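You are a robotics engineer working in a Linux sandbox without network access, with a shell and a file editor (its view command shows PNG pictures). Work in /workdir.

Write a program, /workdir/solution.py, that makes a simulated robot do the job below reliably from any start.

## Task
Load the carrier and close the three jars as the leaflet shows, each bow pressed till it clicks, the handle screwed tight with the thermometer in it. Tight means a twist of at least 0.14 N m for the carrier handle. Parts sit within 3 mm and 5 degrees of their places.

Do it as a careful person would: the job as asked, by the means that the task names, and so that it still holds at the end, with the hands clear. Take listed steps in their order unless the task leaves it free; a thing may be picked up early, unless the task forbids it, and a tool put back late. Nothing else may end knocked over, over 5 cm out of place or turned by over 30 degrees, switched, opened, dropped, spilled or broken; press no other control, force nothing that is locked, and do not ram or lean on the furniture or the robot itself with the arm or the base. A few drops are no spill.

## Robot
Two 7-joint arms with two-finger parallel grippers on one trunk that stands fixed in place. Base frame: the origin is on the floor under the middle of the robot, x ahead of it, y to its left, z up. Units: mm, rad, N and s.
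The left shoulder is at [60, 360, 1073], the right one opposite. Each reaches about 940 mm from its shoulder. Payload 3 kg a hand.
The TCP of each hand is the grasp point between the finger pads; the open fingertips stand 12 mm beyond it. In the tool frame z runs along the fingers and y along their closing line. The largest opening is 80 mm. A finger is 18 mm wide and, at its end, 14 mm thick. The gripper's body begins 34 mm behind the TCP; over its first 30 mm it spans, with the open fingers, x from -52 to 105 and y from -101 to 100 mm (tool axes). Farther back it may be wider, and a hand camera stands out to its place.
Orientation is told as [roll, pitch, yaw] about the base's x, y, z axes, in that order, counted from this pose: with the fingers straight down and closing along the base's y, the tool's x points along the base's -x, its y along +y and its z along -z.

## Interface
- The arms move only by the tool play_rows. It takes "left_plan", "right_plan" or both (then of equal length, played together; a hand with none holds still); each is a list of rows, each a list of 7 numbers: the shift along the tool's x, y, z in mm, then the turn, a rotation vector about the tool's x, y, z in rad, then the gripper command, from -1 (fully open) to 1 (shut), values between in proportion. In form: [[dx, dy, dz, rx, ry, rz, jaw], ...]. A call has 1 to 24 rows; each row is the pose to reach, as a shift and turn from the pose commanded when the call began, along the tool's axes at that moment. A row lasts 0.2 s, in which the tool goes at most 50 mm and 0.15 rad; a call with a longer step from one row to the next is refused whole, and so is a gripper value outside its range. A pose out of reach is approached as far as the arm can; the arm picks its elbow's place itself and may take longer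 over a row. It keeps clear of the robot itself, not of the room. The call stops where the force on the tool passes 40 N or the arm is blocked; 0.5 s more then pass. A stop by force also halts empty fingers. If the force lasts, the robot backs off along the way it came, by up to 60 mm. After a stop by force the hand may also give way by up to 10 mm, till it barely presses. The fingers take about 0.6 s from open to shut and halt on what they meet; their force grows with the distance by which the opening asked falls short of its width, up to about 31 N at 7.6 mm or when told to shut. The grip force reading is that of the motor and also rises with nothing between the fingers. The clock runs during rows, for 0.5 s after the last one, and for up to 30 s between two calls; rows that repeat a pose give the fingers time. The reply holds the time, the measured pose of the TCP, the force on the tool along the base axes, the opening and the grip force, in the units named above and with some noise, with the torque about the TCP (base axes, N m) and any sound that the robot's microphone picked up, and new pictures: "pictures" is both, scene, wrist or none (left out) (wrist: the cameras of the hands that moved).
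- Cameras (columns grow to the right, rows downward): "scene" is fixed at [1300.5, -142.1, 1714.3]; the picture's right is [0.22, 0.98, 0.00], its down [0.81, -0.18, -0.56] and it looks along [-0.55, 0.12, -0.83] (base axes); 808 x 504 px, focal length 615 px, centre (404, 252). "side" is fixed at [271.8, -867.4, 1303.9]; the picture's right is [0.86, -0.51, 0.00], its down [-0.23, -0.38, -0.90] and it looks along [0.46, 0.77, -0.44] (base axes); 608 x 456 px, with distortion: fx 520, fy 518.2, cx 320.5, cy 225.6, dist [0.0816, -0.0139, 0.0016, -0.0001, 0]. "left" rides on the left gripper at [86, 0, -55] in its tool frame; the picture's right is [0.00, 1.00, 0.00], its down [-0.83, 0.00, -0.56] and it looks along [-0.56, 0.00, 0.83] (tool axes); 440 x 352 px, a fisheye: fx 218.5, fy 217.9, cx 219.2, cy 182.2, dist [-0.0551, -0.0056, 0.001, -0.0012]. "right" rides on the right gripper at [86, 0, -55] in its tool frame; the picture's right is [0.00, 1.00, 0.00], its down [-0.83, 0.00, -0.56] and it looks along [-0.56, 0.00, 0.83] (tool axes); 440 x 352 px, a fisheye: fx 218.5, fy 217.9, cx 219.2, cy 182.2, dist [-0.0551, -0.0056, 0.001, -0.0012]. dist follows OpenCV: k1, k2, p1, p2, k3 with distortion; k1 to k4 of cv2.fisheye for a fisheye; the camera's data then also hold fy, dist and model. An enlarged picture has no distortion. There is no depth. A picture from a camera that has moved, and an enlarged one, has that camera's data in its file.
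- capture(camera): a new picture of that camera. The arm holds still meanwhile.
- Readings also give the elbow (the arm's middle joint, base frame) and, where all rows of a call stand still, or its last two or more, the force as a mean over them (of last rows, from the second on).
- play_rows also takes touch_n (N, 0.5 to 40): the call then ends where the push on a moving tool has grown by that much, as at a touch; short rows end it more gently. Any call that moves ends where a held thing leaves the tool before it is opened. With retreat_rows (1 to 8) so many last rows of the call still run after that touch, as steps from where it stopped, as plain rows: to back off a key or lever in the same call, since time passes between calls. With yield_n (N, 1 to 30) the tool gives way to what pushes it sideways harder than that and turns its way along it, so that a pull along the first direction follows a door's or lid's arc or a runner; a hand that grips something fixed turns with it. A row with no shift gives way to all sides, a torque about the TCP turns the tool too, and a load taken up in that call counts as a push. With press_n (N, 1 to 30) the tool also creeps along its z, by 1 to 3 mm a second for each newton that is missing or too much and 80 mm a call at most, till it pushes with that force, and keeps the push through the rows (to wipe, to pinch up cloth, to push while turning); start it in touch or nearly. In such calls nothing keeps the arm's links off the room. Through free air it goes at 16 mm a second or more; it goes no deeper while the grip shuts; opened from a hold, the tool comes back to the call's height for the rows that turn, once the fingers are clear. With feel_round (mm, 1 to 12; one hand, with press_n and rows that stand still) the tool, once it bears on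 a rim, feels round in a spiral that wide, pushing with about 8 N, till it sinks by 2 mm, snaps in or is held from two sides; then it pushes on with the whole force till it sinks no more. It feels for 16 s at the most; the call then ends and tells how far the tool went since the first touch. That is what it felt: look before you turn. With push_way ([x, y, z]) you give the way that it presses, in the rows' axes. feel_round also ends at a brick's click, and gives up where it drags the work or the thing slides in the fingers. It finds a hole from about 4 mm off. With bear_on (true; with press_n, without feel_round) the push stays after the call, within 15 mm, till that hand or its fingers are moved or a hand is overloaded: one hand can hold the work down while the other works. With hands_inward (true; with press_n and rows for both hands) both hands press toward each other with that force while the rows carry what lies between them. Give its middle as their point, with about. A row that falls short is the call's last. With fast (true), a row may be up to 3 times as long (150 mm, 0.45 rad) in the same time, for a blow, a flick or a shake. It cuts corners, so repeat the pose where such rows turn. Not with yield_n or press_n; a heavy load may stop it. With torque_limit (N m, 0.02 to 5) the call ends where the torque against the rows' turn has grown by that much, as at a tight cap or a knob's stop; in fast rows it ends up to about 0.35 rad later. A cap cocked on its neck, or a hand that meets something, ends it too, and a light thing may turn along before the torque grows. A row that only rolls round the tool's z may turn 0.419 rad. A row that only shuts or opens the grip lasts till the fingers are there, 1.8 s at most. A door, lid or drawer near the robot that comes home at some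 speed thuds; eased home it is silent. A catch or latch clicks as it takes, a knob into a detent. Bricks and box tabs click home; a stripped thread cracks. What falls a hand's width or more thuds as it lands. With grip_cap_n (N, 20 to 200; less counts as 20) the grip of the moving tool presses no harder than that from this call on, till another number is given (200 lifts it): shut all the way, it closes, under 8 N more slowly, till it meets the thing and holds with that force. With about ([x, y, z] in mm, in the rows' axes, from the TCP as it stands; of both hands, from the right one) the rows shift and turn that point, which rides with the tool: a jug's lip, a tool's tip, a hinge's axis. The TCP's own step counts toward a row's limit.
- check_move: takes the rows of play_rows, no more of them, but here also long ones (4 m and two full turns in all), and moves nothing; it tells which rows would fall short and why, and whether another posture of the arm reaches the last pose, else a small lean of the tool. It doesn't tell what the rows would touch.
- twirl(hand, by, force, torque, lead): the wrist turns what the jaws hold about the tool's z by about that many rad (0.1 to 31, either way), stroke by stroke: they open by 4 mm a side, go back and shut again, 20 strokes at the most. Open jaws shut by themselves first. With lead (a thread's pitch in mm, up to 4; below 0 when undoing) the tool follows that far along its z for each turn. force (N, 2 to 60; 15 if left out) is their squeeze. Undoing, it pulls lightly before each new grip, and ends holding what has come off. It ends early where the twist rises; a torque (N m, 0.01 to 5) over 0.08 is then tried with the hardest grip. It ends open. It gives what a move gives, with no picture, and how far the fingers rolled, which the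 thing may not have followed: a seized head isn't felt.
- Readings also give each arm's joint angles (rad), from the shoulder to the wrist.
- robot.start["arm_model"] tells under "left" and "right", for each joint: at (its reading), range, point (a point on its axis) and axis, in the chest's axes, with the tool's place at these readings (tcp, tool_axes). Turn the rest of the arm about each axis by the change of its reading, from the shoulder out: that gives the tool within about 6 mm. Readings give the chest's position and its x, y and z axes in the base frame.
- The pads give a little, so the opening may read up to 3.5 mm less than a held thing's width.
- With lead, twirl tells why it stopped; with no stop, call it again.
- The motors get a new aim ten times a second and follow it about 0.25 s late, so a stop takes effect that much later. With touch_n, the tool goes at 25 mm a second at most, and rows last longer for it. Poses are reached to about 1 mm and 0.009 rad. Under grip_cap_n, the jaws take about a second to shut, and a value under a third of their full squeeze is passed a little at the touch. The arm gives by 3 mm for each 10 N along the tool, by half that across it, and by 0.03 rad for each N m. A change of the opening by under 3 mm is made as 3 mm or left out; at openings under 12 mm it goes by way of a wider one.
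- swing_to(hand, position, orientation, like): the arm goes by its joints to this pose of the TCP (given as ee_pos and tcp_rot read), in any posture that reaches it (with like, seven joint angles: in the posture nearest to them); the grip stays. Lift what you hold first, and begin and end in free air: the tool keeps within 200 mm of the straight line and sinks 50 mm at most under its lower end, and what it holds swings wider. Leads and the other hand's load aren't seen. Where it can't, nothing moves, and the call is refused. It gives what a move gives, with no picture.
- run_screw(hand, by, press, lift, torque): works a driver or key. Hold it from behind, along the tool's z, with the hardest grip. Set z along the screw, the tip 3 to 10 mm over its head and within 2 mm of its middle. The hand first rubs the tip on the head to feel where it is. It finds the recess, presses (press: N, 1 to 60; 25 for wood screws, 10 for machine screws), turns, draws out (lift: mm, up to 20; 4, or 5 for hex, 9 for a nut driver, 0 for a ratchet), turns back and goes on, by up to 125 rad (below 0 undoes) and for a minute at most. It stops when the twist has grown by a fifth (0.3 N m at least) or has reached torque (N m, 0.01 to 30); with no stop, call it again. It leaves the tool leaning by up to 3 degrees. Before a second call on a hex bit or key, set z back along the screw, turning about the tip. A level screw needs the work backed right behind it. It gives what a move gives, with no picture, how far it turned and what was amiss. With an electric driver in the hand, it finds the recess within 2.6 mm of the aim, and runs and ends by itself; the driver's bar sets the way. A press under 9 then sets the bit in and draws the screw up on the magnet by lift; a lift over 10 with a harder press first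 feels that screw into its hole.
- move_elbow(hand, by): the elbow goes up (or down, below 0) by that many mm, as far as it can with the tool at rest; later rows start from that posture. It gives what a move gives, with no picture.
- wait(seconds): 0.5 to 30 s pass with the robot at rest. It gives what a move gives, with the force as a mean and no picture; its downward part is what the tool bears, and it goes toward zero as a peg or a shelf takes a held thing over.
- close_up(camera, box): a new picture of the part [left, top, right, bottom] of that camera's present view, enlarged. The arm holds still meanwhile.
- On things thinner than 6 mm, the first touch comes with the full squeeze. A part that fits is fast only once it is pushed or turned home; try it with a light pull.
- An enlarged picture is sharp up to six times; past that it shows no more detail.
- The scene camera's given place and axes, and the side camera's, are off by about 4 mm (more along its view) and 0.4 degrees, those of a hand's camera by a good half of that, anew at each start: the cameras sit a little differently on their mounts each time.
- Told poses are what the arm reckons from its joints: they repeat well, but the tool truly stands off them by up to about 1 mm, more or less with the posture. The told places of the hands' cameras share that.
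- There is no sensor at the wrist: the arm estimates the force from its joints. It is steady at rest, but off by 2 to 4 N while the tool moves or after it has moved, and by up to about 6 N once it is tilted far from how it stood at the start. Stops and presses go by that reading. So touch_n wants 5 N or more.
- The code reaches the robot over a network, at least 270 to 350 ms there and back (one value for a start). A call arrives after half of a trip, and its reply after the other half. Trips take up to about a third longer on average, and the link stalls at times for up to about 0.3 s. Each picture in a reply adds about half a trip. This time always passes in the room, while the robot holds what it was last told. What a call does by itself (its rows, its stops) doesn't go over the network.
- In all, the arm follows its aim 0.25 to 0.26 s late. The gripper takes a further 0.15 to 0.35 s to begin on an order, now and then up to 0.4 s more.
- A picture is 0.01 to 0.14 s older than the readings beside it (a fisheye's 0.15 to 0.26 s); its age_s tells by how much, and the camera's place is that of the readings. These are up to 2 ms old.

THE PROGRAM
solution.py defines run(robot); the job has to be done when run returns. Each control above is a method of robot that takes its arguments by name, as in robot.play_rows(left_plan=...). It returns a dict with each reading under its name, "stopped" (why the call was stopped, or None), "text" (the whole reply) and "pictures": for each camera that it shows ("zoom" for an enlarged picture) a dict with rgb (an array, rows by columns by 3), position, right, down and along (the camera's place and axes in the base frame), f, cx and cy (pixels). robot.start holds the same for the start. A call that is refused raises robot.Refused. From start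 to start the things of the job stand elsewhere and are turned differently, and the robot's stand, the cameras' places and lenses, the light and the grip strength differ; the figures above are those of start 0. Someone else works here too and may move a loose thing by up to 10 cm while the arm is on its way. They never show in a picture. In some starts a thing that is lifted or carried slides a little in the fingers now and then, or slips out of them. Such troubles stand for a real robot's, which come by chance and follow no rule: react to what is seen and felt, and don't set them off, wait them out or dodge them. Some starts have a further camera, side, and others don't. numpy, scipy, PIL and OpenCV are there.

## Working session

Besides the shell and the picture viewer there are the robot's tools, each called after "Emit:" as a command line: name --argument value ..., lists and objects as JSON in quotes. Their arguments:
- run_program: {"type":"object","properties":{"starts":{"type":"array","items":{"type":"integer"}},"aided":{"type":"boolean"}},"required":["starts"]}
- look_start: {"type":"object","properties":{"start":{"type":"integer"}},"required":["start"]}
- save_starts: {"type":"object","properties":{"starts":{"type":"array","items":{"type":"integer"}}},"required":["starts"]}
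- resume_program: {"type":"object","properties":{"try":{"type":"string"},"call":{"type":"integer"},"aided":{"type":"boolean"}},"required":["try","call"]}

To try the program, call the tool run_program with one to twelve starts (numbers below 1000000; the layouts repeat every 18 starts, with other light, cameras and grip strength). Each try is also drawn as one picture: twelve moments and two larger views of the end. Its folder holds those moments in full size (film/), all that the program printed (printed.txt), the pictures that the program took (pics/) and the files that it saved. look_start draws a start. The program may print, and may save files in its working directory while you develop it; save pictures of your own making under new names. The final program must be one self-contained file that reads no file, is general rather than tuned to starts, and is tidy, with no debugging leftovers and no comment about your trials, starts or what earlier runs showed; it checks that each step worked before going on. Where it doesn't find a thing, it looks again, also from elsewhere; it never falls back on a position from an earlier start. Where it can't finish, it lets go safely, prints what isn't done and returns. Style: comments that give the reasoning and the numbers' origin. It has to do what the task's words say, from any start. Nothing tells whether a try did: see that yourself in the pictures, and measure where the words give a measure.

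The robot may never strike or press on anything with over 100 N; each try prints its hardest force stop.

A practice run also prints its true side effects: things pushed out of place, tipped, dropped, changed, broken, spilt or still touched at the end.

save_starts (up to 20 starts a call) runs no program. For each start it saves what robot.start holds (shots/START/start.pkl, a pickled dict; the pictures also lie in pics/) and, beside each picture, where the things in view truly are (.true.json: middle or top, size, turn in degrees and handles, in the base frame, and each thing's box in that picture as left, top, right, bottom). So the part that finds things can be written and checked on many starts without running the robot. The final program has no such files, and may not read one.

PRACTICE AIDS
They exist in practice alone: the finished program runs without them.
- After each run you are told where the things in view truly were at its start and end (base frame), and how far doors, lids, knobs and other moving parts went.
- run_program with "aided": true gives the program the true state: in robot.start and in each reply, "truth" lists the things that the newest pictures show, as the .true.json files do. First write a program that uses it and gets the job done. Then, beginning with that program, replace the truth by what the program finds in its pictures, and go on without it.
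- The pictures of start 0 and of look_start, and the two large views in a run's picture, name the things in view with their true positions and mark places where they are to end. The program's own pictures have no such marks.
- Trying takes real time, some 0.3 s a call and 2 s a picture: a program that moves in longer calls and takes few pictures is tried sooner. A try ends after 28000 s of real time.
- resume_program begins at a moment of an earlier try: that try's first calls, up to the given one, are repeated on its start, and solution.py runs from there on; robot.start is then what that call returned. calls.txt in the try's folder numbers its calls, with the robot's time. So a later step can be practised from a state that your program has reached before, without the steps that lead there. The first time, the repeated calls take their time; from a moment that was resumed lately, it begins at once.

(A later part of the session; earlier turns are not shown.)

```bash
cd /workdir; cat src/p7_job.py
```

```text
# ---------------------------------------------------------------- looking and planning

MATCH = 0.45        # the least share of an outline that has to show in a close picture
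GOOD_MATCH = 0.75   # with this share no other pose needs to be tried
LANE = PLATE + 25   # loose things keep so far from the carrier's middle, which leaves room to take them later
HOVER = 100         # a hand this far back from its grasp has the part in the middle of its picture


class Cell:
    """Both arms and what they know: finding things, and choosing how to take them and where to put them."""

    def __init__(self, robot):
        self.link, self.world = Link(robot), World()
        self.arms = [Arm(self.link, self.world, name) for name in ("left", "right")]
        self.lane = None        # the stretch along which the carrier is to slide
        self.failed = []        # tool poses at which a pick went wrong

    def other(self, arm):
        return self.arms[arm is self.arms[0]]

    def use(self, arm):
        """The hands don't keep clear of each other, so one waits at its own side while the other works."""
        self.other(arm).park()
        return arm

    def overview(self, x, y, z):
        """A picture straight down from there, 64 degrees wide. The camera goes ahead of the hand,
        and the hand leans out by 24 degrees, so that the fingers stay at the picture's edge."""
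        arm = self.use(self.arms[int(y < 0)])
        eye = np.array([np.clip(x, 600, 850), np.clip(y, -520, 520), z])
        outward = arm.side * max(0, arm.side * heading(eye - arm.shoulder))     # spares the last joint
        R = turn(outward * UP) @ turn(-24 * DEG * EY) @ turn(np.pi * UP) @ DOWN
        goal = Pose(eye - R @ CAMERA.p, R)
        arm.glide(arm.aim.raised(max(0, goal.p[2] - arm.aim.p[2])), goal)
        return arm, arm.snap([119, 42, 319, 242])

    def survey(self, shift=0):
        """Eight overlapping pictures that take in all that the arms can reach, each with its arm."""
        return [self.overview(x - shift, side * (y + shift), 1150 - shift)
                for side in (1, -1) for x, y in ((650, 150), (850, 150), (850, 450), (650, 450))]

    def explore(self):
        """Find the carrier, use it to set the cameras right, and then find the rest in the same pictures."""
        for arm in self.arms:
            arm.lens = Pose()
        shots = self.survey()
        views = [view for _, view in shots]
        self.world.find_furniture(views)
        self.world.find_part(views, CARRIER, LYING[CARRIER])
        for arm in self.arms[::-1]:
            self.calibrate(arm)
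        for arm, view in shots:
            view.camera = view.camera @ arm.lens
        self.world.find_furniture(views)
        for shape, ways in LYING.items():
            self.world.find_part(views, shape, ways[:1])
        if self.world.lacks(BOARD):
            self.find(BOARD)

    def find(self, shape, near=None):
        """Look for a part that isn't known: from three places over where it was, then all over the table.
        Fallen parts are easily mistaken, so that search waits till there are pictures of everything."""
        views = []
        for shift in ((0, 0), (-70, 70), (70, -70)) if near is not None else ():
            views.append(self.overview(*(near[:2] + shift), 1080)[1])
            if self.world.find_part(views[-1:], shape, LYING[shape][:1]):
                return
        for shift in (0, 50):
            all_views = views + [view for _, view in self.survey(shift)]
            if any(self.world.find_part(all_views, shape, ways[shape]) for ways in (LYING, ASLANT) if shape in ways):
                return

    def lose(self, thing):
        """Forget where the thing was, and look for it. What stands in the carrier has moved with it."""
        known = self.world.things
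        self.world.things = [other for other in known if thing not in (other, other.base)]
        try:
            self.find(thing.shape, thing.middle)
        finally:
            if thing.shape is CARRIER:
                for found in self.world.all(CARRIER):
                    thing.put(CARRIER.spun_like(found.pose, thing.pose.R), None)
                self.world.things = known

    def find_strays(self):
        while self.world.astray:
            self.lose(self.world.astray.pop())

    def lookout(self, arm, point, yaw):
        """A pose with the point on the camera's axis, 210 mm off, as near this yaw as the arm can."""
        outward = turn(heading(point - arm.shoulder) * UP)
        for lean, off in sorted(grid([0, 15, 30, 45], range(-90, 91, 15)).tolist(), key=lambda o: o[0] + abs(o[1])):
            R = outward @ turn(-lean * DEG * EY) @ turn((yaw + off) * DEG * UP) @ DOWN
            pose = Pose(point - R @ CAMERA((0, 0, 210)), R)
            lift = max(0, arm.travel_height([pose], arm.span()) - pose.p[2])
            if lift < 40 and arm.reaches(pose.raised(lift)):
                return pose.raised(lift)
        raise Trouble(f"the {arm.name} camera can't get near enough")

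    def visit(self, thing):
        """Bring the nearer camera close to the thing; gives its arm."""
        arm = self.use(self.arms[int(thing.middle[1] < 0)])
        arm.travel(self.lookout(arm, thing.middle, 0))
        return arm

    def calibrate(self, arm):
        """The camera sits up to about 6 mm off its told place. Seen from three sides, the carrier has
        to come out at one place, level and on the table; least squares give the camera's shift and turn."""
        for _ in range(3):
            rows, sights = [], 0
            carrier = self.the(CARRIER)
            for yaw in (0, -90, -180):
                self.use(arm).travel(self.lookout(arm, carrier.middle, yaw * arm.side))
                view, fit_from = self.gaze(arm, carrier)
                fit = fit_from(carrier.pose, (5, 5, 4, 1, 1, 3))
                if fit.match < MATCH:
                    break
                R, lever = view.camera.R, np.cross(np.eye(3), view.camera.local(fit.pose.p))
                lean = shortest_turn(UP, fit.pose.R[:, 2])
                # Unknowns: shift, turn, the carrier's place. A fit is good to 0.4 mm and 0.2 degrees.
                rows += [np.column_stack([-R, R @ lever, np.eye(3), fit.pose.p]) / 0.4,
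                         np.column_stack([0 * R, -R, 0 * R, lean])[:2] / (0.2 * DEG)]
                sights += 1
            if sights < 3:
                self.lose(carrier)
                continue
            priors = np.column_stack([np.eye(9), TABLE * np.eye(9)[8]]) * np.array([1 / 3] * 3 + [4 / DEG] * 3 + [0, 0, 2])[:, None]
            system = np.vstack(rows + [priors])
            x = np.linalg.lstsq(system[:, :9], system[:, 9], rcond=None)[0]
            if np.abs(system[:, :9] @ x - system[:, 9]).max() < 4:
                arm.lens = arm.lens @ Pose(x[:3], turn(x[3:6]))
                carrier.put(Pose(x[6:], turn(heading(fit.pose.R[:, 0]) * UP)), None)
                return
        raise Trouble(f"the {arm.name} camera's pictures of the carrier don't agree")

    def loose(self, shape):
        """The parts of this kind that lie about; it looks for them if none is known."""
        if all(thing.base for thing in self.world.all(shape)):
            self.find(shape)
        things = [thing for thing in self.world.all(shape) if not thing.base]
        if not things:
            raise Trouble(f"no {shape.name} is to be seen")
        return things

    def the(self, shape):
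        return self.loose(shape)[0]

    def gaze(self, arm, thing):
        """Take a close picture. Gives it, and a function that fits the thing in it near a pose."""
        shape, middle = thing.shape, thing.middle
        view = arm.look(middle + (thing.skin - middle) * (1 + 8 / shape.radius))
        screens = self.world.screens(but=thing) + arm.screens(True) + self.other(arm).screens(False)
        pivot = thing.base.grasp.spot if thing.base in self.arms else shape.middle

        def fit_from(pose, loose):
            fit = track(view, shape, pose, np.multiply(loose, [1] * 5 + [shape.symmetry != ROUND]), pivot, screens)
            # A jar's bare flange shows up to two thirds of a ring's outline.
            on_flange = any(np.linalg.norm(fit.pose.p - jar.pose(FLANGE)) < 5 for jar in self.world.all(JAR))
            return Fit(pose) if shape is RING and on_flange and fit.match < 0.72 else fit

        return view, fit_from

    def sight(self, arm, thing, loose, looser):
        """Correct the thing's pose by a close picture; tells whether it showed there.
        A looser fit has more ways to match by chance, so it has to do clearly better."""
        fit_from = self.gaze(arm, thing)[1]
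        fit = fit_from(thing.pose, loose)
        if fit.match < GOOD_MATCH:
            other = fit_from(thing.pose, looser)
            fit = other if other.match > max(fit.match, MATCH) + 0.12 else fit
        if fit.match >= MATCH:
            thing.put(fit.pose, thing.base)
        return fit.match >= MATCH

    def sight_lying(self, arm, thing):
        """The same for a thing that lies about, most likely flat. If it doesn't show, it is searched for."""
        view, fit_from = self.gaze(arm, thing)

        def resting(pose):
            return [fit_from(rest, at_rest(thing.shape, rest)) for rest in self.world.rests(thing, pose)]

        fits = resting(thing.pose)
        if all(fit.match < GOOD_MATCH for fit in fits):
            anyhow = fit_from(thing.pose, ANYHOW)
            sunk = max(0, TABLE - anyhow.pose(thing.shape.skin)[:, 2].min())
            fits += resting(anyhow.pose) + [Fit(anyhow.pose.raised(sunk), anyhow.match - 0.12)]
            if thing.shape is LID:      # glass looks much the same either way up
                fits += [Fit(fit.pose, fit.match - 0.04) for fit in resting(thing.pose.turned(np.pi * EX, thing.middle))]
            # From above, a bow on its feet looks like one on its hump; from here it doesn't.
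            for rival in self.world.sightings([view], thing.shape, LYING[thing.shape], thing)[:2]:
                fits += [Fit(fit.pose, fit.match - 0.12) for fit in resting(rival)]
        fit = max(fits, key=lambda fit: fit.match)
        if fit.match >= MATCH:
            thing.put(fit.pose, None)
        else:
            self.world.refute(thing)
            self.find_strays()
        return fit.match >= MATCH

    def sight_held(self, arm, thing):
        """See how the thing lies in the hand that holds it. If the picture doesn't tell, the grasp does."""
        across = np.abs(thing.offset.R)
        loose = np.concatenate([IN_HAND[:3] @ across, IN_HAND[3:] @ across])
        loose[:3] += thing.base is not arm      # the two arms' readings differ by about a millimetre
        self.sight(arm, thing, loose, 2.5 * loose)

    def sight_carrier(self, arm):
        carrier = self.the(CARRIER)
        if not self.sight(arm, carrier, (3, 3, 0.7, 0, 0, 2), (8, 8, 0.7, 0, 0, 12)):
            self.world.astray.append(carrier)
            raise Trouble("the carrier isn't where it was")
        return carrier

    def choose(self, thing, allowed=lambda arm, tool: True):
        """The best way to pick the thing up, as (cost, arm, grasp, tool pose), or None."""
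        options, wire = [], thing.pose(thing.shape.wire)
        for spin, grasp in itertools.product(thing.shape.spins, GRASPS[thing.shape]):
            tool = thing.pose @ spin @ grasp.pose
            # On a part that lies a little aslant, the pads stay level; a ring's wall easily turns into line.
            if 2 * DEG < abs(tool.R[2, 1]) < (25 if thing.shape is RING else 12) * DEG:
                closing = tool.R[:, 1]
                tool = tool.turned(shortest_turn(closing, closing * (1, 1, 0)), (thing.pose @ spin)(grasp.spot))
            if lean_of(tool) < 55 * DEG:
                cost = 200 * grasp.role + grasp.cost + lean_of(tool) / DEG
                cost += 150 * sum(apart(tool.p, bad.p) < 15 and angle_between(tool.R, bad.R) < 0.3 for bad in self.failed)
                for arm in self.arms:
                    if all(map(arm.reaches, (tool, tool.raised(HOVER), drawn_back(tool, HOVER)))):
                        effort = 0.05 * arm.stretch(tool) + max(0, arm.stretch(tool) - 700) + 2 * abs(arm.twist(tool))
                        effort += 4 * angle_between(tool.R, arm.aim.R) + 0.02 * apart(tool.p, arm.aim.p)
                        # 6 mm of room round the hand are better than the 2 that will do.
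                        options += [(cost + effort + extra, margin, arm, grasp, tool) for margin, extra in ((6, 0), (2, 40))]
        for cost, margin, arm, grasp, tool in sorted(options, key=lambda option: option[0]):
            # The hand comes straight down, and must not land on the thing itself.
            if hidden(wire, tool.p - 1e4 * UP, [(tool, solid) for solid in fingers(grasp.opening) + PALM], 1).any():
                continue
            lift = max(0, grasp.gap - arm.room(tool, grasp.opening, margin, [thing]))
            if lift <= grasp.play and allowed(arm, tool):
                return cost, arm, grasp, tool.raised(lift)
        return None

    def free_places(self, but):
        """Places well on the table, and how far each lies from the nearest thing or the carrier's lane."""
        places = grid(np.arange(560.0, 900, 20), np.arange(-680.0, 681, 20), [TABLE])
        places = places[self.world.inland(places) > 70]
        skins = np.vstack([thing.skin[:, :2] for thing in self.world.others([but])])
        free = cKDTree(skins).query(places[:, :2])[0]
        if self.lane:
            free = np.minimum(free, from_stretch(places, *self.lane) - LANE)
        return places, free

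    def laying(self, arm):
        """The hand's pose with the load on the table, in the nearest way of lying that isn't upside down.
        Where the hand can't lean that far, the load topples the rest of the way."""
        thing, held, options = arm.load, arm.pose, []
        rests = [lying.rests[-1] for lying in LYING[thing.shape] if lying.rests[-1][2, 2] > -0.5]
        for spin, rest in itertools.product(thing.shape.spins, rests):
            tilt = shortest_turn((thing.pose @ spin).R @ rest[2], UP)
            for share in np.linspace(1, 0, 16):
                tool = held.turned(share * tilt, thing.middle)
                tool = tool.raised(TABLE - (tool @ thing.offset)(thing.shape.skin)[:, 2].min())
                if share == 0 or lean_of(tool) < 55 * DEG and arm.hull(tool, arm.span(), 0)[0][:, 2].min() > TABLE - 2:
                    options.append(((1.5 - share) * np.linalg.norm(tilt), tool))
                    break
        return min(options, key=lambda option: option[0])[1]

    def resting_pose(self, arm):
        """The tool pose that puts the load down on a free spot, from where it is easy to take."""
        thing, held = arm.load, self.laying(arm)
        places, free = self.free_places(thing)
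        stretch = np.hypot(*(places - arm.shoulder)[:, :2].T)
        merit = np.minimum(free, 130) - 0.05 * np.hypot(*(places - thing.middle)[:, :2].T) - np.maximum(stretch - 740, 0)
        places = [places[i] for i in np.argsort(-merit) if free[i] > thing.shape.radius]
        offset, middle, found = thing.offset, (held @ thing.offset)(thing.shape.middle), []
        for place, angle in itertools.product(places, (0, 45, -45, 90, -90, 135, -135, 180)):
            tool = held.turned(angle * DEG * UP, middle).moved((place - middle) * (1, 1, 0))
            if arm.reaches(tool) and arm.reaches(tool.raised(HOVER)):
                lift = max(0, 0.3 - arm.room(tool, arm.grasp.opening, 6, [thing]))
                if lift < 10:
                    found.append(tool.raised(lift))
                    thing.put(tool @ offset, None)
                    choice = self.choose(thing)
                    easy = not self.world.rests(thing, thing.pose) or choice and choice[2].role != MOVE
                    thing.base, thing.offset = arm, offset
                    if easy or len(found) == 60:
                        return found[-1 if easy else 0]
        if not found:
            raise Trouble(f"there is no room to put the {thing.shape.name} down")
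        return found[0]

    def facing(self, arm, shape):
        """A hand's orientation at a handover. The hands lean away from each other, with their cameras
        hanging down on the outside: they stand at a right angle, but face to face to turn a lid over."""
        return turn(-arm.side * (90 if shape is LID else 45) * DEG * EX) @ arm.home.R

    def meeting(self, giver):
        """The giver's pose for a handover over free table."""
        taker, thing = self.other(giver), giver.load
        R = self.facing(giver, thing.shape)
        places, free = self.free_places(thing)
        # A part that falls may bounce 100 mm, which should take it neither off the table nor among the jars.
        safety = np.minimum(self.world.inland(places), 150) + np.minimum(np.hypot(*(places - self.the(CARRIER).middle)[:, :2].T), 250)
        for place in places[np.argsort(0.2 * np.abs(places[:, 1]) + 0.1 * places[:, 0] - np.minimum(free, 100) - safety)]:
            give = Pose(place, R)
            grasp, take = self.taking(taker, give @ thing.offset, thing.shape)
            if giver.reaches(give.raised(150)) and taker.reaches(take.raised(150)):
                # Both hands keep clear of things as they draw back; from there, the empty one travels.
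                lifts = [arm.low_height(pose, 80) - pose.p[2] for arm, tool in ((giver, give), (taker, take))
                         for pose in (tool, drawn_back(tool, 30), drawn_back(tool))]
                lift = max(*lifts, taker.travel_height([drawn_back(take)], grasp.opening) - drawn_back(take).p[2])
                if giver.reaches(give.raised(lift)) and taker.reaches(take.raised(lift)):
                    return give.raised(lift)
        raise Trouble("the hands can't meet")

    def taking(self, taker, pose, shape):
        """The grasp and tool pose for taking a part that is held out at this pose."""
        R = self.facing(taker, shape)
        if shape is LID:        # the fingers of the two hands go crosswise
            R = R @ turn(-taker.side * 90 * DEG * UP)
        options = [(grasp, pose @ spin @ grasp.pose) for spin in shape.spins for grasp in GRASPS[shape] if grasp.role == PLACE]
        return min(options, key=lambda option: angle_between(option[1].R, R))

    def placing(self, arm, seat_pose):
        """The seat's pose, spun so that the arm can best put its load there."""
        options = []
        for spin in arm.load.shape.spins:
            tool = seat_pose @ spin @ arm.load.offset.inv()
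            if arm.reaches(tool) and arm.reaches(tool.raised(HOVER)):
                cost = arm.stretch(tool) / 30 + abs(arm.twist(tool))
                options.append((cost + 0.5 * angle_between(tool.R, arm.aim.R), spin, tool))
        for _, spin, tool in sorted(options, key=lambda option: option[0]):
            if arm.room(tool, arm.grasp.opening, 2, [arm.load]) > -12 * (arm.load.shape is RING):   # see drop_ring
                return spin
        raise Trouble(f"the {arm.name} hand can't get to the {arm.load.shape.name}'s place")
```

```bash
cd /workdir; cat src/p8_steps.py; cat dev/log.py; cat /tmp/t7.py
```

```text
# ---------------------------------------------------------------- the job


class Job(Cell):
    def __init__(self, robot):
        super().__init__(robot)
        self.seats = seats()

    def run(self):
        for arm in self.arms:
            arm.park()
        self.persist(lambda: self.explore() or True)
        for count in range(len(self.seats)):
            self.persist(lambda: self.mount(self.seats[:count + 1]))

    def persist(self, step):
        """Repeat the step till it tells that it is through, and start anew from a safe state after each trouble."""
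        troubles, shaken = 0, False
        for _ in range(40):
            try:
                if shaken:
                    self.recover()
                    shaken = False
                if step():
                    return
            except Trouble as trouble:
                troubles, shaken = troubles + 1, True
                print(f"again: {trouble}")
                if troubles == 8:
                    break
        raise Trouble("a step fails again and again")

    def recover(self):
        """Get both hands up from the table, and look for what has gone astray."""
        for arm in self.arms:
            arm.travel(arm.aim)
        self.find_strays()

    def holder(self):
        return next((arm for arm in self.arms if arm.load), None)

    # -- taking and putting down

    def pick(self, things, allowed=lambda arm, tool: True):
        """Grip the one of these things that is easiest to take. Gives the arm, or None if it only got nearer."""
        choices = [(choice, thing) for thing in things if (choice := self.choose(thing, allowed))]
        if not choices:
            thing = things[0]
            if self.sight_lying(self.visit(thing), thing) and not self.choose(thing, allowed):
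                self.make_room(thing, allowed)
            return None
        (_, arm, grasp, tool), thing = min(choices, key=lambda c: c[0][0])
        self.use(arm).travel(drawn_back(tool, HOVER))
        arm.open(grasp.opening)
        choice = self.sight_lying(arm, thing) and self.choose(thing, allowed)
        if not choice or choice[1] is not arm:
            return None
        _, _, grasp, tool = choice
        arm.open(grasp.opening)
        arm.travel(tool)
        try:
            # Quickly while only the fingers are among the things, and slowly for the last 12 mm.
            touched = arm.feel(tool.raised(12), 8, 10) or arm.feel(tool, 8, 3)
            if touched and arm.pose.p[2] > tool.p[2] + 2.5:
                raise Trouble(f"the {arm.name} hand met something over the {thing.shape.name}")
            self.centre_on(arm, thing)
            arm.grip(thing, grasp)
        except Trouble:
            self.failed.append(tool)
            raise
        return arm

    def centre_on(self, arm, thing):
        """A last look before the grip, as someone may have moved the thing while the hand came down.
        From so near less of its outline matches, but at an empty place under 0.3 does."""
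        fit = self.gaze(arm, thing)[1](thing.pose, np.minimum(at_rest(thing.shape, thing.pose), 2))
        shift = (fit.pose(thing.pose.local(arm.aim.p)) - arm.aim.p) * (1, 1, 0)
        if fit.match < 0.35 or np.linalg.norm(shift) > 4:
            self.world.refute(thing)
            raise Trouble(f"the {thing.shape.name} isn't between the fingers")
        if fit.match >= MATCH:
            thing.put(fit.pose, None)
            if np.linalg.norm(shift) > 1.5:
                arm.feel(arm.aim.moved(shift), 8, 2)

    def make_room(self, thing, allowed):
        """Take away what is in the hand's way: a loose part, or a jar in the carrier that has no lid yet."""
        known = self.world.things
        near = sorted((other for other in self.world.parts() if other is not thing
                       and (not other.base or other.shape is JAR and len(self.pile(other)) < 3)),
                      key=lambda other: apart(other.middle, thing.middle))[:4]
        for others in (list(some) for count in (1, 2, 4) for some in itertools.combinations(near, count)):
            self.world.things = self.world.others(others + [seat.thing for other in others for seat in self.pile(other)])
            helps = self.choose(thing, allowed)
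            self.world.things = known
            for other in others if helps else ():
                for seat in self.pile(other):
                    seat.thing.put(seat.thing.pose, None if seat.thing is other else other)
                    seat.thing = None
            if helps and any(map(self.choose, others)):
                arm = self.pick(others)
                return arm and self.put_aside(arm)
        raise Trouble(f"there is no way to take the {thing.shape.name}")

    def pile(self, thing):
        """For a jar in the carrier, its seat and the filled ones over it."""
        return [seat for seat in self.seats if thing.base and seat.thing and apart(seat.thing.middle, thing.middle) < 1]

    def put_aside(self, arm):
        arm.carry(arm.aim)
        thing, tool = arm.load, self.resting_pose(arm)
        arm.carry(tool)
        if not arm.feel(tool.raised(12), 8, 10):
            arm.feel(tool, 6, 2)
        arm.release()
        arm.travel(arm.aim)
        if not self.world.rests(thing, thing.pose):
            self.lose(thing)

    def hand_over(self, giver):
        taker, thing = self.other(giver), giver.load
        giver.carry(self.meeting(giver))
        grasp, tool = self.taking(taker, thing.pose, thing.shape)
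        taker.open(grasp.opening)
        taker.travel(drawn_back(tool))
        try:
            self.sight_held(taker, thing)
            grasp, tool = self.taking(taker, thing.pose, thing.shape)
            taker.settle(drawn_back(tool, 25))
            if taker.feel(tool, 8, 4):
                raise Trouble(f"the {taker.name} hand met something at the handover")
            taker.grip(thing, grasp)
            giver.release(opening=min(80, giver.grasp.opening + 10))
        finally:
            spare = giver if taker.load else taker
            spare.withdraw()
            spare.park()

    # -- the carrier

    def handy(self, carrier_pose, spare):
        """Whether both arms reach all cups with upright hands (795 mm from a shoulder), with so much to spare."""
        return all(apart(cup, arm.shoulder) < 795 - spare for cup in carrier_pose(CUPS) for arm in self.arms)

    def fetch_carrier(self, carrier):
        """Take the next step towards sliding the carrier to where both arms can work on it."""
        start = carrier.pose.p
        options = []
        goals = grid(np.arange(600.0, 760, 10), np.arange(-120.0, 121, 10), [start[2]])
        others = [thing for thing in self.world.things if thing is not carrier and not thing.base]
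        for goal in goals[self.world.inland(goals) > PLATE + 25]:
            if self.handy(Pose(goal, carrier.pose.R), 15):
                gaps = [(from_stretch(thing.skin, start, goal).min(), thing) for thing in others]
                blockers = [thing for gap, thing in gaps if gap < LANE and thing.shape in GRASPS]
                squeeze = max([PLATE + 15 - gap for gap, thing in gaps if thing.shape not in GRASPS] + [0])
                options.append((apart(start, goal) + 100 * len(blockers) + 100 * squeeze, goal, blockers))
        if not options:
            raise Trouble("there is no place for the carrier that both arms reach")
        _, goal, blockers = min(options, key=lambda option: option[0])
        self.lane = (start, goal)

        def can_slide(arm, tool):
            way = arm.way(tool, tool.moved(goal - start), 15)
            moving = [thing for thing in self.world.things if carrier in (thing, thing.base)]
            return arm.reaches(way[-1]) and all(arm.room(pose, 20, 8, moving) > 1 for pose in way)

        if blockers:
            self.pick(blockers)
        elif arm := self.pick([carrier], can_slide):
            try:
                arm.feel(arm.aim.moved((goal - carrier.pose.p) * (1, 1, 0)), 15, 5)
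            finally:
                arm.release()
                carrier.put(Pose((*carrier.pose.p[:2], TABLE), turn(heading(carrier.pose.R[:, 0]) * UP)), None)
            arm.travel(self.lookout(arm, carrier.middle, 0))
            self.sight_carrier(arm)

    # -- the leaflet's steps

    def mount(self, wanted):
        """Take the next step towards filling these seats, in their order; tells whether all are filled."""
        seat = next((seat for seat in wanted if not seat.thing), None)
        if not seat:
            return True
        arm, carrier = self.holder(), self.the(CARRIER)
        # The carrier is slid by an empty cup, so that has to be done before the last jar goes in.
        if seat.shape is JAR and not self.handy(carrier.pose, 5):
            return self.put_aside(arm) if arm else self.fetch_carrier(carrier)
        self.lane = None
        if not arm:
            for idle in self.arms:
                idle.straighten()
            self.take_next(seat.shape)
        elif arm.load.shape is HANDLE and np.linalg.norm(arm.load.pose.p - carrier.pose(seat.pose.p)) < 9:
            self.screw(arm, seat)
        elif arm.grasp.role == MOVE or arm.load.shape is not seat.shape or arm.tries == 2:
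            self.put_aside(arm)
        elif arm.grasp.role == GIVE:
            self.hand_over(arm)
        else:
            self.put_on(arm, seat)
        return False

    def take_next(self, shape):
        """Pick up a part of this kind. Any that lies on or at the carrier comes first, unless it sits right after all.
        Of those, jars come last, as one may be due to make room for the others."""
        things, middle = self.loose(shape), self.the(CARRIER).middle
        aboard = [thing for thing in self.world.parts()
                  if not thing.base and np.hypot(*(thing.skin - middle)[:, :2].T).min() < PLATE + 5]
        if not aboard:
            return self.pick(things)
        thing = min(aboard, key=lambda thing: thing.shape is JAR)
        arm = self.visit(thing)
        if self.sight_lying(arm, thing) and not self.sits(arm, thing) and not self.line_up(arm, thing):
            self.pick([thing])

    def line_up(self, arm, thing):
        """A ring that has caught on a jar's neck is as wide as the flange under it: a pinch across both,
        from the side to which it hangs, lines it up, and it drops. Tells whether this was such a ring."""
        for seat in self.seats:
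            seated = self.the(CARRIER).pose @ seat.pose
            # One that hangs over the flange's edge would rather be flipped off by the pinch.
            if (thing.shape is seat.shape is RING and np.linalg.norm(thing.pose.p - seated.p) < 12
                    and (apart(thing.pose.p, seated.p) < 5 or not self.choose(thing))):
                hangs = heading(thing.pose((0, 0, 26)) - seated.p)
                tool = min((Pose(seated.p + 4 * UP, turn((hangs + side * np.pi / 2) * UP) @ DOWN) for side in (-1, 1)),
                           key=lambda tool: abs(arm.twist(tool)))
                arm.open(78)
                arm.travel(tool)
                if not arm.feel(tool, 8, 4):
                    arm.open(0)
                    arm.open(78)
                self.check(arm, thing, seated)
                return True
        return False

    def put_on(self, arm, seat):
        thing, carrier = arm.load, self.the(CARRIER)
        arm.tries, seat.fastened = arm.tries + 1, False
        place = seat.pose @ self.placing(arm, carrier.pose @ seat.pose)

        def goal():
            return carrier.pose @ place @ thing.offset.inv()

        arm.carry(goal().raised(seat.entry + 20))
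        self.sight_carrier(arm)
        self.sight_held(arm, thing)
        tool = goal()
        if not arm.reaches(tool):
            raise Trouble("the carrier has moved out of reach")
        arm.glide(tool.raised(max(arm.aim.p[2] - tool.p[2], seat.entry + 20)))
        if arm.feel(tool.raised(seat.entry + 8), 8, 10):
            raise Trouble(f"the {thing.shape.name} met something over its place")
        arm.settle(tool.raised(seat.entry + 4))
        if seat.shape is HANDLE:
            return self.insert(arm, tool.raised(THREAD), seat.entry - THREAD)
        if seat.shape is RING:
            self.drop_ring(arm, tool)
        elif seat.shape is BOW:
            self.press_bow(arm, tool)
            seat.fastened = True
        else:
            self.insert(arm, tool, seat.entry)
        arm.release(opening=12 if seat.shape is RING else None)
        self.check(arm, thing, carrier.pose @ place)

    def insert(self, arm, tool, entry):
        """Lower the load till it bears on something. If that is the rim of its hole, feel round for the hole."""
        rim = tool.p[2] + min(entry / 2, 7)
        arm.feel(tool.raised(-5), 6, 2)
        if arm.pose.p[2] > rim:
            arm.follow([arm.aim] * 3, press_n=8, feel_round=4)
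            arm.glide(arm.aim.raised(0.5))
            arm.feel(arm.aim.raised(tool.p[2] - 5 - arm.aim.p[2]), 6, 2)
        if arm.pose.p[2] > rim:
            raise Trouble(f"the {arm.load.shape.name} doesn't go in")

    def drop_ring(self, arm, tool):
        """The finger inside the ring can't pass the jar's mouth, so the ring is let go just over it."""
        arm.settle(tool.raised(0.8 - arm.room(tool, arm.span(), 2, [arm.load])))

    def press_bow(self, arm, tool):
        """Press in steps till the hooks click under the jar's flange; a catch takes 25 N at the most."""
        arm.feel(tool, 6, 2)
        for _ in range(16):
            if "snap" in self.link.readings["text"]:
                break
            if arm.reading("wrist_force")[2] > 32:
                raise Trouble("the bow doesn't click")
            arm.follow([arm.aim.raised(-1.5)])
        else:
            raise Trouble("the bow doesn't click")
        arm.follow([arm.aim.raised(arm.pose.p[2] - arm.aim.p[2])])      # the arm has given way: unload it

    def screw(self, arm, seat):
        """Run the handle down its thread (1.25 mm a turn), then tighten it."""
        handle, grasp = arm.load, arm.grasp
        try:
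            for _ in range(4):
                reply = self.link.call("twirl", hand=arm.name, by=12, force=25, torque=0.2, lead=1.25)
                arm.aim, arm.opening = arm.pose, round(arm.reading("gripper_width"))
                if reply["stopped"]:
                    break
        finally:
            arm.release()       # or the next rise would lift the carrier
        # The strokes may have dragged the carrier a little, and left the wrist anywhere in its range.
        arm.travel(arm.aim.raised(40))
        seated = self.sight_carrier(arm).pose @ seat.pose
        handle.put(seated, None)
        tool = min((seated @ spin @ grasp.pose for spin in HANDLE.spins), key=lambda tool: abs(arm.twist(tool)))
        arm.travel(tool)
        if arm.feel(tool, 8, 5):
            raise Trouble("the hand met something over the handle")
        seat.fastened = self.tighten(arm, grasp)
        self.check(arm, handle, seated)

    def tighten(self, arm, grasp):
        """One stroke, with a push that keeps the carrier from turning along. Tells whether the twist stood clear of
        both the 0.14 N m asked for and the reading's noise (0.1): it stopped the stroke, or showed on letting go."""
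        try:
            arm.open(0)
            stopped = arm.follow([arm.aim @ Pose(R=turn(0.03 * k * UP)) for k in range(1, 21)], press_n=10, torque_limit=0.4)
            twist, held = arm.reading("torque")[2], abs(arm.reading("gripper_width") - grasp.width) < 3.5
        finally:
            arm.open(grasp.opening)
        return held and (stopped or twist - arm.reading("torque")[2] > 0.3)

    def check(self, arm, thing, seated):
        arm.travel(arm.aim.raised(60))
        thing.put(seated, None)
        if not (self.sight(arm, thing, (1.5, 1.5, 1, 1, 1, 2), ANYHOW) and self.sits(arm, thing)):
            raise Trouble(f"the {thing.shape.name} doesn't sit right")

    def sits(self, arm, thing):
        """Count the part, just sighted, as mounted if it sits within the 3 mm and 5 degrees asked for,
        less the pictures' own error. A part that has fallen into another empty seat will do there."""
        shape, carrier = thing.shape, self.sight_carrier(arm)
        for seat in self.seats:
            if seat.shape is shape and not seat.thing and (seat.fastened or shape not in (BOW, HANDLE)):
                seated = carrier.pose @ seat.pose
                miss = max(np.linalg.norm(thing.middle - seated(shape.middle)) / 2.5, shape.askew(thing.pose, seated) / (4 * DEG))
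                # Pulling at a fastened part would lift what it holds, so that stays even if it is a little off.
                if miss < (3 if seat.fastened else 1):
                    if miss > 1.2:
                        print(f"not right: the {shape.name} is fastened, but sits off its place")
                    seat.thing = thing
                    thing.put(seated, carrier)
                    for rider in self.world.things:     # a ring that has come along on a jar needs a look of its own
                        if rider.base is thing:
                            rider.put(rider.pose, None)
                    return True
        return False

    def stand_down(self):
        """Put down what is still held, and take the hands away."""
        for step in (self.recover, lambda: self.holder() and self.put_aside(self.holder()), *(arm.park for arm in self.arms)):
            try:
                step()
            except Trouble as trouble:
                print(f"while letting go: {trouble}")


def run(robot):
    job = Job(robot)
    try:
        job.run()
    except Trouble as trouble:
        print(f"stopped: {trouble}")
    job.stand_down()
    undone = [seat.shape.name for seat in job.seats if not seat.thing]
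    print("not done: " + ", ".join(undone) if undone else "done")


# ======== development log
import json, pickle, time as _time, traceback
_LOG = open("log.txt", "w"); _N = [0, 0]; _LINK = [None]
def log(*a): print(*a, file=_LOG, flush=True)
def _r(v, n=1): return np.round(np.asarray(v, float), n).tolist()
_call = Link.call
def _logged_call(self, name, **kw):
    _LINK[0] = self
    r = _call(self, name, **kw); _N[0] += 1
    if name != "close_up":
        h = kw.get("hand") or ("left" if "left_plan" in kw else "right"); plan = kw.get(h + "_plan")
        extra = [l for l in r["text"].split("\n") if not l.startswith(("left_", "right_", "time", "chest", "left joints", "right joints", "stopped", "truth"))]
        log(f"    c{_N[0]} t={r['time']:.0f} {h[0]} {name if not plan else len(plan)} {({k: v for k, v in kw.items() if 'plan' not in k}) or ''} p={_r(r[h + '_ee_pos'])} r={_r(np.array(r[h + '_tcp_rot']) / DEG, 0)} F={_r(r[h + '_wrist_force'])} Tz={r[h + '_torque'][2]} w={r[h + '_gripper_width']} J={_r(np.array(r[h + '_joint angles'])[[1, 2, 6]])}", ("STOP " + r["stopped"][:110]) if r["stopped"] else "", " | ".join(extra)[:200])
    return r
Link.call = _logged_call
_vinit = View.__init__
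def _view_init(self, picture, camera):
    _vinit(self, picture, camera); _N[1] += 1; self.n = _N[1]; self.raw = picture["rgb"]
    cv2.imwrite(f"v{self.n:03d}.png", picture["rgb"][:, :, ::-1])
    json.dump(dict(f=picture["f"], cx=picture["cx"], cy=picture["cy"], position=camera.p.tolist(), right=camera.R[:, 0].tolist(), down=camera.R[:, 1].tolist(), along=camera.R[:, 2].tolist()), open(f"v{self.n:03d}.json", "w"))
View.__init__ = _view_init
_track = track
def track(view, shape, guess, loose, pivot, screens):
    t0 = _time.process_time(); fit = _track(view, shape, guess, loose, pivot, screens)
    log(f"  v{view.n:03d} {shape.name} loose={_r(loose)} m={fit.match:.2f}/{fit.shown:.1f} at={_r(fit.pose(shape.middle))} d={_r(fit.pose(shape.middle) - guess(shape.middle))} rot={_r(turn_of(fit.pose.R @ guess.R.T) / DEG)} {_time.process_time() - t0:.1f}s")
    flat = lambda P: (P.p, P.R)
    pickle.dump(dict(shape=shape.name, guess=flat(guess), loose=loose, pivot=pivot, fit=flat(fit.pose), match=fit.match, stage=_STAGE[:], screens=[(flat(p), type(s).__name__, flat(s.pose), s.half) for p, s in screens]), open(f"v{view.n:03d}.pkl", "ab"))
    return fit
_STAGE = []
def _say(a):
    if isinstance(a, Arm): return a.name
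    if isinstance(a, Thing): return f"{a.shape.name}@{_r(a.middle, 0)}"
    if isinstance(a, (Seat,)): return a.shape.name
    if isinstance(a, Shape): return a.name
    if isinstance(a, list) and a and isinstance(a[0], Seat): return ""
    if isinstance(a, list): return ",".join(_say(x) for x in a).strip(",")
    return ""
def _wrap(cls, name, after=None):
    f = getattr(cls, name)
    def g(self, *a, **k):
        log(f"{name} " + " ".join(_say(x) for x in a)); _STAGE.append(name)
        try: r = f(self, *a, **k)
        except Trouble as t:
            if not getattr(t, "told", 0): log(f"TROUBLE in {name} after c{_N[0]}: {t}"); t.told = 1
            raise
        finally: _STAGE.pop()
        if after: after(self, r, *a)
        return r
    setattr(cls, name, g)
for _n in "explore lose recover make_room put_aside hand_over put_on insert press_bow screw tighten line_up check stand_down sight_held visit".split(): _wrap(Job, _n)
_wrap(Job, "calibrate", lambda s, r, arm: log("  lens", _r(arm.lens.p), _r(turn_of(arm.lens.R) / DEG, 2)))
_wrap(Job, "pick", lambda s, arm, *a: arm and log(f"  GOT {_say(arm.load)} {arm.name} role={arm.grasp.role} spot={_r(arm.grasp.spot)} lean={lean_of(arm.pose) / DEG:.0f} w={arm.reading('gripper_width')} in tool {_r(arm.load.offset(arm.grasp.spot))}"))
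_wrap(Job, "fetch_carrier", lambda s, r, *a: log("  lane", s.lane and _r(s.lane, 0)))
_wrap(World, "find_part", lambda s, r, v, sh, w: log("  things", f"v{v[-1].n} ways={len(w)}", " ".join(_say(t) + f"/{np.arccos(np.clip(t.pose.R[2, 2], -1, 1)) / DEG:.0f}" for t in s.all(sh) if not t.base)))
def _dump(J):
    T = J.world.things + [t for t in J.world.astray if t not in J.world.things]; flat = lambda P: (P.p, P.R)
    ref = lambda b: None if b is None else b.name if isinstance(b, Arm) else T.index(b)
    gi = lambda g: g and next((s.name, G.index(g)) for s, G in GRASPS.items() if g in G)
    pickle.dump(dict(things=[(t.shape.name, ref(t.base), flat(t.offset)) for t in T], top=J.world.top, lane=J.lane, astray=[ref(t) for t in J.world.astray],
        seats=[(ref(s.thing), s.fastened) for s in J.seats], arms=[(flat(a.aim), a.opening, flat(a.lens), ref(a.load), gi(a.grasp), a.tries) for a in J.arms],
        model=J.link.readings["arm_model"]), open(f"s{_N[0]:04d}.pkl", "wb"))
def _restore(J, file):
    d = pickle.load(open(file, "rb")); SH = {s.name: s for s in (*LYING, LEAFLET)}
    T = J.world.things = [Thing(SH[n], Pose(*o)) for n, _, o in d["things"]]
    ref = lambda b: None if b is None else J.arms[b == "right"] if isinstance(b, str) else T[b]
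    for t, (_, b, _) in zip(T, d["things"]): t.base = ref(b)
    J.world.top, J.lane, J.world.astray = d["top"], d["lane"], [ref(t) for t in d["astray"]]
    for s, (t, sec) in zip(J.seats, d["seats"]): s.thing, s.fastened = ref(t), sec
    for a, (aim, op, lens, load, g, tries) in zip(J.arms, d["arms"]):
        a.aim, a.opening, a.lens, a.load, a.grasp, a.tries = Pose(*aim), op, Pose(*lens), ref(load), g and GRASPS[SH[g[0]]][g[1]], tries
    return d
for _n in ("mount", "recover"):
    def _g(self, *a, _f=getattr(Job, _n)):
        _dump(self); return _f(self, *a)
    setattr(Job, _n, _g)
RESUME = None; UNTIL = None
_jobrun = Job.run
def _resumed(self):
    if not RESUME:
        for arm in self.arms: arm.park()
        self.persist(lambda: self.explore() or True)
    else:
        _restore(self, RESUME); _N[0] = int(RESUME[-8:-4])
        if self.world.astray: self.persist(lambda: self.recover() or True)
    for count in range(len(self.seats[:UNTIL])):
        self.persist(lambda: self.mount(self.seats[:count + 1]))
Job.run = _resumed
_run = run
def run(robot):
    if RESUME: robot.start.setdefault("arm_model", pickle.load(open(RESUME, "rb"))["model"])
    try: _run(robot)
    except Exception:
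        log(traceback.format_exc()); print(traceback.format_exc()[-600:])
    log("END", _N)
exec(open('/workdir/tools/state.py').read())
J=state(sys.argv[1]); sh=SH[sys.argv[2]]; W=J.world; C=W.all(CARRIER)[0]
thing=min((t for t in W.all(sh) if not t.base),key=lambda t:apart(t.middle,C.middle))
out={}; wire=thing.pose(sh.wire)
for (si,spin),(gi,g) in itertools.product(enumerate(sh.spins),enumerate(GRASPS[sh])):
    tool=thing.pose@spin@g.pose
    if lean_of(tool)<55*DEG:
        for arm in J.arms:
            st=max(arm.stretch(p) for p in (tool,tool.raised(HOVER),drawn_back(tool,HOVER)))-STRETCH
            if st<25:
                selfhit=hidden(wire,tool.p-1e4*UP,[(tool,s) for s in fingers(g.opening)+PALM],1).any()
                P,M=arm.hull(tool,g.opening,2)
                rooms={'table':P[:,2].min()-TABLE}
                for t in W.things:
                    if t is not thing and apart(t.middle,thing.middle)<350: 
                        r=W.room(P,M,[x for x in W.things if x is not t],-999); rooms[t.shape.name]=min(r,rooms.get(t.shape.name,999))
                miss={k:round(g.gap-v-g.play,1) for k,v in rooms.items() if g.gap-v-g.play>0}
                score=max([0,*miss.values()])+max(0,st)/2+5*selfhit+10*(abs(arm.twist(tool))>150*DEG)
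                out.setdefault((arm.name,tuple(g.spot.round().astype(int).tolist())),[]).append((round(score,1),'st %.0f'%st,'tw %.0f'%(arm.twist(tool)/DEG),'self' if selfhit else '','lean %.0f'%(lean_of(tool)/DEG),miss))
for k,v in out.items():
    print(k,*sorted(v,key=lambda o:o[0])[:2],sep='\n    ')
```

```bash
cd /workdir; python3 /tmp/t7.py 042_start44/s0405 handle; cat tools/state.py; cat /tmp/t6.py; ls runs | tail -15
```

```text
('left', (0, 0, 70))
    (np.float64(44.0), 'st 25', 'tw -167', '', 'lean 37', {'table': np.float64(9.4), 'board': np.float64(12.2), 'ring': np.float64(6.2), 'jar': np.float64(3.2), 'lid': np.float64(19.2), 'bow': np.float64(21.5)})
    (np.float64(55.6), 'st 18', 'tw 3', '', 'lean 43', {'table': np.float64(16.3), 'carrier': np.float64(2.2), 'board': np.float64(9.7), 'ring': np.float64(18.1), 'jar': np.float64(24.1), 'lid': np.float64(31.1), 'bow': np.float64(46.6)})
('right', (0, 0, 70))
    (np.float64(4.7), 'st 9', 'tw 43', '', 'lean 19', {})
    (np.float64(4.9), 'st 10', 'tw 50', '', 'lean 15', {})
('right', (0, 0, 52))
    (np.float64(7.1), 'st 10', 'tw 44', '', 'lean 19', {'board': np.float64(2.0)})
    (np.float64(7.1), 'st 10', 'tw -136', '', 'lean 19', {'board': np.float64(2.0)})
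('left', (0, 0, 86))
    (np.float64(40.0), 'st 15', 'tw -5', '', 'lean 35', {'table': np.float64(6.0), 'ring': np.float64(4.2), 'jar': np.float64(10.2), 'lid': np.float64(17.2), 'bow': np.float64(32.7)})
    (np.float64(45.6), 'st 17', 'tw -149', '', 'lean 46', {'table': np.float64(29.8), 'carrier': np.float64(16.8), 'board': np.float64(37.1), 'jar': np.float64(2.8), 'lid': np.float64(9.8), 'bow': np.float64(25.3)})
('right', (0, 0, 86))
    (np.float64(4.4), 'st 9', 'tw 49', '', 'lean 15', {})
    (np.float64(4.4), 'st 9', 'tw 41', '', 'lean 19', {})
('right', (0, 0, 32))
    (np.float64(8.0), 'st 14', 'tw 53', '', 'lean 15', {'board': np.float64(1.2)})
    (np.float64(8.0), 'st 14', 'tw -127', '', 'lean 15', {'board': np.float64(1.2)})
('left', (0, 0, 117))
    (np.float64(36.0), 'st 19', 'tw 8', '', 'lean 19', {'ring': np.float64(26.0), 'jar': np.float64(23.0), 'lid': np.float64(26.4), 'bow': np.float64(17.0)})
    (np.float64(41.4), 'st 3', 'tw 2', '', 'lean 26', {'table': np.float64(0.2), 'ring': np.float64(27.1), 'jar': np.float64(24.1), 'lid': np.float64(40.1), 'bow': np.float64(34.3)})
('right', (0, 0, 6))
    (np.float64(8.5), 'st 17', 'tw 55', '', 'lean 42', {})
    (np.float64(17.5), 'st -11', 'tw 68', '', 'lean 31', {'table': np.float64(2.0), 'board': np.float64(17.5)})
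('left', (0, 14, 118))
    (np.float64(26.3), 'st 6', 'tw -100', '', 'lean 25', {'ring': np.float64(7.9), 'jar': np.float64(4.9), 'lid': np.float64(20.9), 'bow': np.float64(23.2)})
    (np.float64(35.7), 'st 1', 'tw -98', '', 'lean 28', {'ring': np.float64(8.1), 'jar': np.float64(5.1), 'lid': np.float64(21.1), 'bow': np.float64(35.1)})
('right', (0, 14, 118))
    (np.float64(8.3), 'st 17', 'tw -54', '', 'lean 14', {})
    (np.float64(8.3), 'st 17', 'tw 126', '', 'lean 14', {})
('right', (0, 0, 117))
    (np.float64(4.9), 'st 10', 'tw 53', '', 'lean 17', {})
    (np.float64(7.7), 'st 15', 'tw 60', '', 'lean 23', {})
exec(open('/workdir/tools/fit.py').read().split("if __name__")[0])
import time
_l=open('/workdir/dev/log.py').read(); exec(_l[_l.index('def _restore'):_l.index('for _n in ("mount"')])
class Fake: pass
def state(f):
    r=Fake(); r.start=pickle.load(open('/workdir/shots/0/start.pkl','rb')); J=Job(r); _restore(J,'/workdir/runs/'+f+'.pkl'); return J
def tell(c): return '--' if not c else c[1].name[0]+'pgM'[c[2].role]+('%.0f'%(lean_of(c[3])/DEG) if lean_of(c[3])>.03 else '')
exec(open('/workdir/tools/state.py').read())
import glob
done=set()
for d in sorted(glob.glob('/workdir/runs/042_start*')+glob.glob('/workdir/runs/035_start*'),reverse=True):
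    n=int(d.split('start')[1])%18
    if n in done: continue
    done.add(n)
    for f in sorted(glob.glob(d+'/s0*.pkl')):
        J=state(f[14:-4]); W=J.world; C=W.all(CARRIER)[0]
        if J.handy(C.pose,5) and not J.holder(): break
    known=W.things; out=[]
    for t in W.parts():
        if t.shape is JAR: continue
        now=J.choose(t)
        W.things=[x for x in known if x not in W.parts()]+[t]; base=list(W.things); free=J.choose(t)
        W.things=base+[Thing(s.shape,C.pose@s.pose) for s in J.seats[:12]]; later=J.choose(t); W.things=known
        g=lambda c: tell(c)+(str(c[2].spot.round().astype(int).tolist()).replace(' ','') if c and c[2].role==MOVE else '')
        if not later or later[2].role==MOVE: out.append('%s@%s now %s free %s later %s'%(t.shape.name,t.middle[:2].round().astype(int).tolist(),g(now),g(free),g(later)))
    print(n,'; '.join(out),flush=True)
039_start37
040_start37
041_start37
042_start42
042_start43
042_start44
042_start45
042_start46
042_start47
042_start48
042_start49
042_start50
042_start51
042_start52
042_start53
```

```bash
cd /workdir; ls -d runs/*_start8 runs/*_start26 runs/*_start44; for d in runs/*_start8 runs/*_start26 runs/*_start44; do echo $d; grep -h "GOT handle\|TROUBLE" $d/log.txt 2>/dev/null | cut -c1-170; done; grep -n "handle" runs/042_start44/log.txt | cut -c1-200 | head -30
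```

```text
runs/019_start8
runs/025_start8
runs/029_start8
runs/030_start26
runs/042_start44
runs/019_start8
TROUBLE in pick after c43: the right hand missed the handle
TROUBLE in pick after c45: the right arm fell short
TROUBLE in pick after c46: the right arm fell short
TROUBLE in pick after c47: the right arm fell short
TROUBLE in pick after c48: the right arm fell short
TROUBLE in pick after c49: the right arm fell short
TROUBLE in pick after c50: the right arm fell short
TROUBLE in pick after c51: the right arm fell short
runs/025_start8
TROUBLE in hand_over after c253: the bow slipped from the left hand
TROUBLE in hand_over after c311: the bow slipped from the left hand
TROUBLE in make_room after c397: there is no way to take the handle
TROUBLE in make_room after c399: there is no way to take the handle
TROUBLE in make_room after c401: there is no way to take the handle
TROUBLE in make_room after c403: there is no way to take the handle
TROUBLE in make_room after c405: there is no way to take the handle
TROUBLE in make_room after c407: there is no way to take the handle
TROUBLE in make_room after c409: there is no way to take the handle
TROUBLE in make_room after c411: there is no way to take the handle
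runs/029_start8
  GOT handle@[870.0, -80.0, 756.0] right role=2 spot=[0.0, 13.5, 117.5] lean=25 w=24.5 in tool [4.7, 0.0, 8.6]
  GOT handle@[599.0, -441.0, 755.0] right role=1 spot=[0.0, 0.0, 70.0] lean=2 w=15.1 in tool [-0.6, 0.0, 4.0]
runs/030_start26
  GOT handle@[869.0, -80.0, 756.0] right role=2 spot=[0.0, 13.5, 117.5] lean=30 w=24.8 in tool [-0.2, 0.0, 7.5]
  GOT handle@[599.0, -440.0, 755.0] right role=1 spot=[0.0, 0.0, 70.0] lean=2 w=15.2 in tool [0.6, 0.0, 3.7]
runs/042_start44
  GOT handle@[850.0, -82.0, 757.0] right role=2 spot=[0.0, 13.5, 117.5] lean=27 w=25.7 in tool [-6.2, 0.0, 10.7]
TROUBLE in put_aside after c399: the handle slipped from the right hand
TROUBLE in make_room after c405: there is no way to take the handle
TROUBLE in make_room after c407: there is no way to take the handle
TROUBLE in make_room after c409: there is no way to take the handle
TROUBLE in make_room after c411: there is no way to take the handle
TROUBLE in make_room after c413: there is no way to take the handle
TROUBLE in make_room after c415: there is no way to take the handle
TROUBLE in make_room after c417: there is no way to take the handle
41:find_part  handle 
42:  things v8 ways=1 handle@[869.0, -81.0, 761.0]/88
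499:pick handle@[869.0, -81.0, 761.0]
502:  v095 handle loose=[4.0, 1.5, 4.0, 4.0, 4.0, 0.0] m=0.72/1.0 at=[866.0, -81.3, 760.1] d=[-3.4, -0.4, -1.1] rot=[-3.3, -1.3, 0.6] 1.0s
503:  v095 handle loose=[4.0, 1.5, 4.0, 4.0, 4.0, 0.0] m=0.64/1.0 at=[868.4, -80.6, 757.7] d=[-0.9, 0.3, 2.9] rot=[-6.3, -2.3, -2.7] 0.8s
504:  v095 handle loose=[4.0, 4.0, 4.0, 6.0, 6.0, 0.0] m=0.55/1.0 at=[868.6, -80.3, 757.1] d=[-0.7, 0.6, -4.1] rot=[-7.4, -2.7, -3.5] 1.8s
505:  v095 handle loose=[4.0, 1.5, 4.0, 4.0, 4.0, 0.0] m=0.65/1.0 at=[864.8, -82.6, 762.0] d=[-3.8, -2.3, -3.3] rot=[-0.3, -0.3, 6.7] 0.8s
506:  v095 handle loose=[4.0, 1.5, 4.0, 4.0, 4.0, 0.0] m=0.70/1.0 at=[869.6, -81.5, 756.8] d=[1.0, -1.1, 2.1] rot=[-5.6, -1.8, 1.6] 0.8s
507:  v095 handle loose=[4.0, 1.5, 4.0, 4.0, 4.0, 0.0] m=0.63/1.0 at=[865.3, -82.5, 761.5] d=[-2.2, -0.4, -0.8] rot=[-0.7, -0.3, 1.9] 0.8s
508:  v095 handle loose=[4.0, 1.5, 4.0, 4.0, 4.0, 0.0] m=0.64/1.0 at=[868.3, -80.6, 757.8] d=[0.9, 1.5, 3.0] rot=[-6.1, -2.3, -3.6] 0.8s
514:  v096 handle loose=[2.0, 1.5, 2.0, 2.0, 2.0, 0.0] m=0.78/0.9 at=[869.3, -80.5, 759.1] d=[3.4, 0.8, -1.0] rot=[-0.9, -0.3, -0.5] 0.5s
517:  GOT handle@[850.0, -82.0, 757.0] right role=2 spot=[0.0, 13.5, 117.5] lean=27 w=25.7 in tool [-6.2, 0.0, 10.7]
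521:TROUBLE in put_aside after c399: the handle slipped from the right hand
524:lose handle@[850.0, -82.0, 783.0]
526:find_part  handle 
527:  things v97 ways=1 handle@[863.0, -72.0, 762.0]/88
528:pick handle@[863.0, -72.0, 762.0]
529:visit handle@[863.0, -72.0, 762.0]
532:  v098 handle loose=[4.0, 1.5, 4.0, 4.0, 4.0, 0.0] m=0.70/1.0 at=[860.8, -72.0, 759.6] d=[-2.6, 0.1, -2.7] rot=[-3.3, -1.6, 0.3] 0.9s
533:  v098 handle loose=[4.0, 1.5, 4.0, 4.0, 4.0, 0.0] m=0.65/1.0 at=[861.4, -71.6, 758.7] d=[-2.0, 0.4, 3.9] rot=[-4.6, -2.1, -0.9] 0.7s
534:  v098 handle loose=[4.0, 4.0, 4.0, 6.0, 6.0, 0.0] m=0.69/1.0 at=[861.1, -71.7, 759.0] d=[-2.3, 0.3, -3.3] rot=[-4.4, -2.0, -0.7] 1.7s
535:  v098 handle loose=[4.0, 1.5, 4.0, 4.0, 4.0, 0.0] m=0.68/1.0 at=[860.4, -72.2, 760.0] d=[-0.7, -0.4, -5.5] rot=[-2.8, -1.3, 1.6] 0.8s
536:  v098 handle loose=[4.0, 1.5, 4.0, 4.0, 4.0, 0.0] m=0.66/1.0 at=[861.4, -71.6, 758.7] d=[0.2, 0.1, 4.0] rot=[-4.7, -2.1, -0.2] 0.8s
537:  v098 handle loose=[4.0, 1.5, 4.0, 4.0, 4.0, 0.0] m=0.71/1.0 at=[860.8, -72.0, 759.6] d=[-1.8, -0.2, -2.9] rot=[-3.3, -1.6, 0.7] 0.8s
538:  v098 handle loose=[4.0, 1.5, 4.0, 4.0, 4.0, 0.0] m=0.66/1.0 at=[861.4, -71.6, 758.7] d=[-1.2, 0.1, 4.0] rot=[-4.7, -2.1, -0.4] 0.8s
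539:make_room handle@[861.0, -72.0, 760.0] 
540:TROUBLE in make_room after c405: there is no way to take the handle
542:pick handle@[861.0, -72.0, 760.0]
543:visit handle@[861.0, -72.0, 760.0]
545:  v099 handle loose=[4.0, 1.5, 4.0, 4.0, 4.0, 0.0] m=0.69/1.0 at=[860.6, -72.2, 760.1] d=[-0.3, -0.2, -5.5] rot=[-2.8, -1.4, 0.6] 0.8s
```

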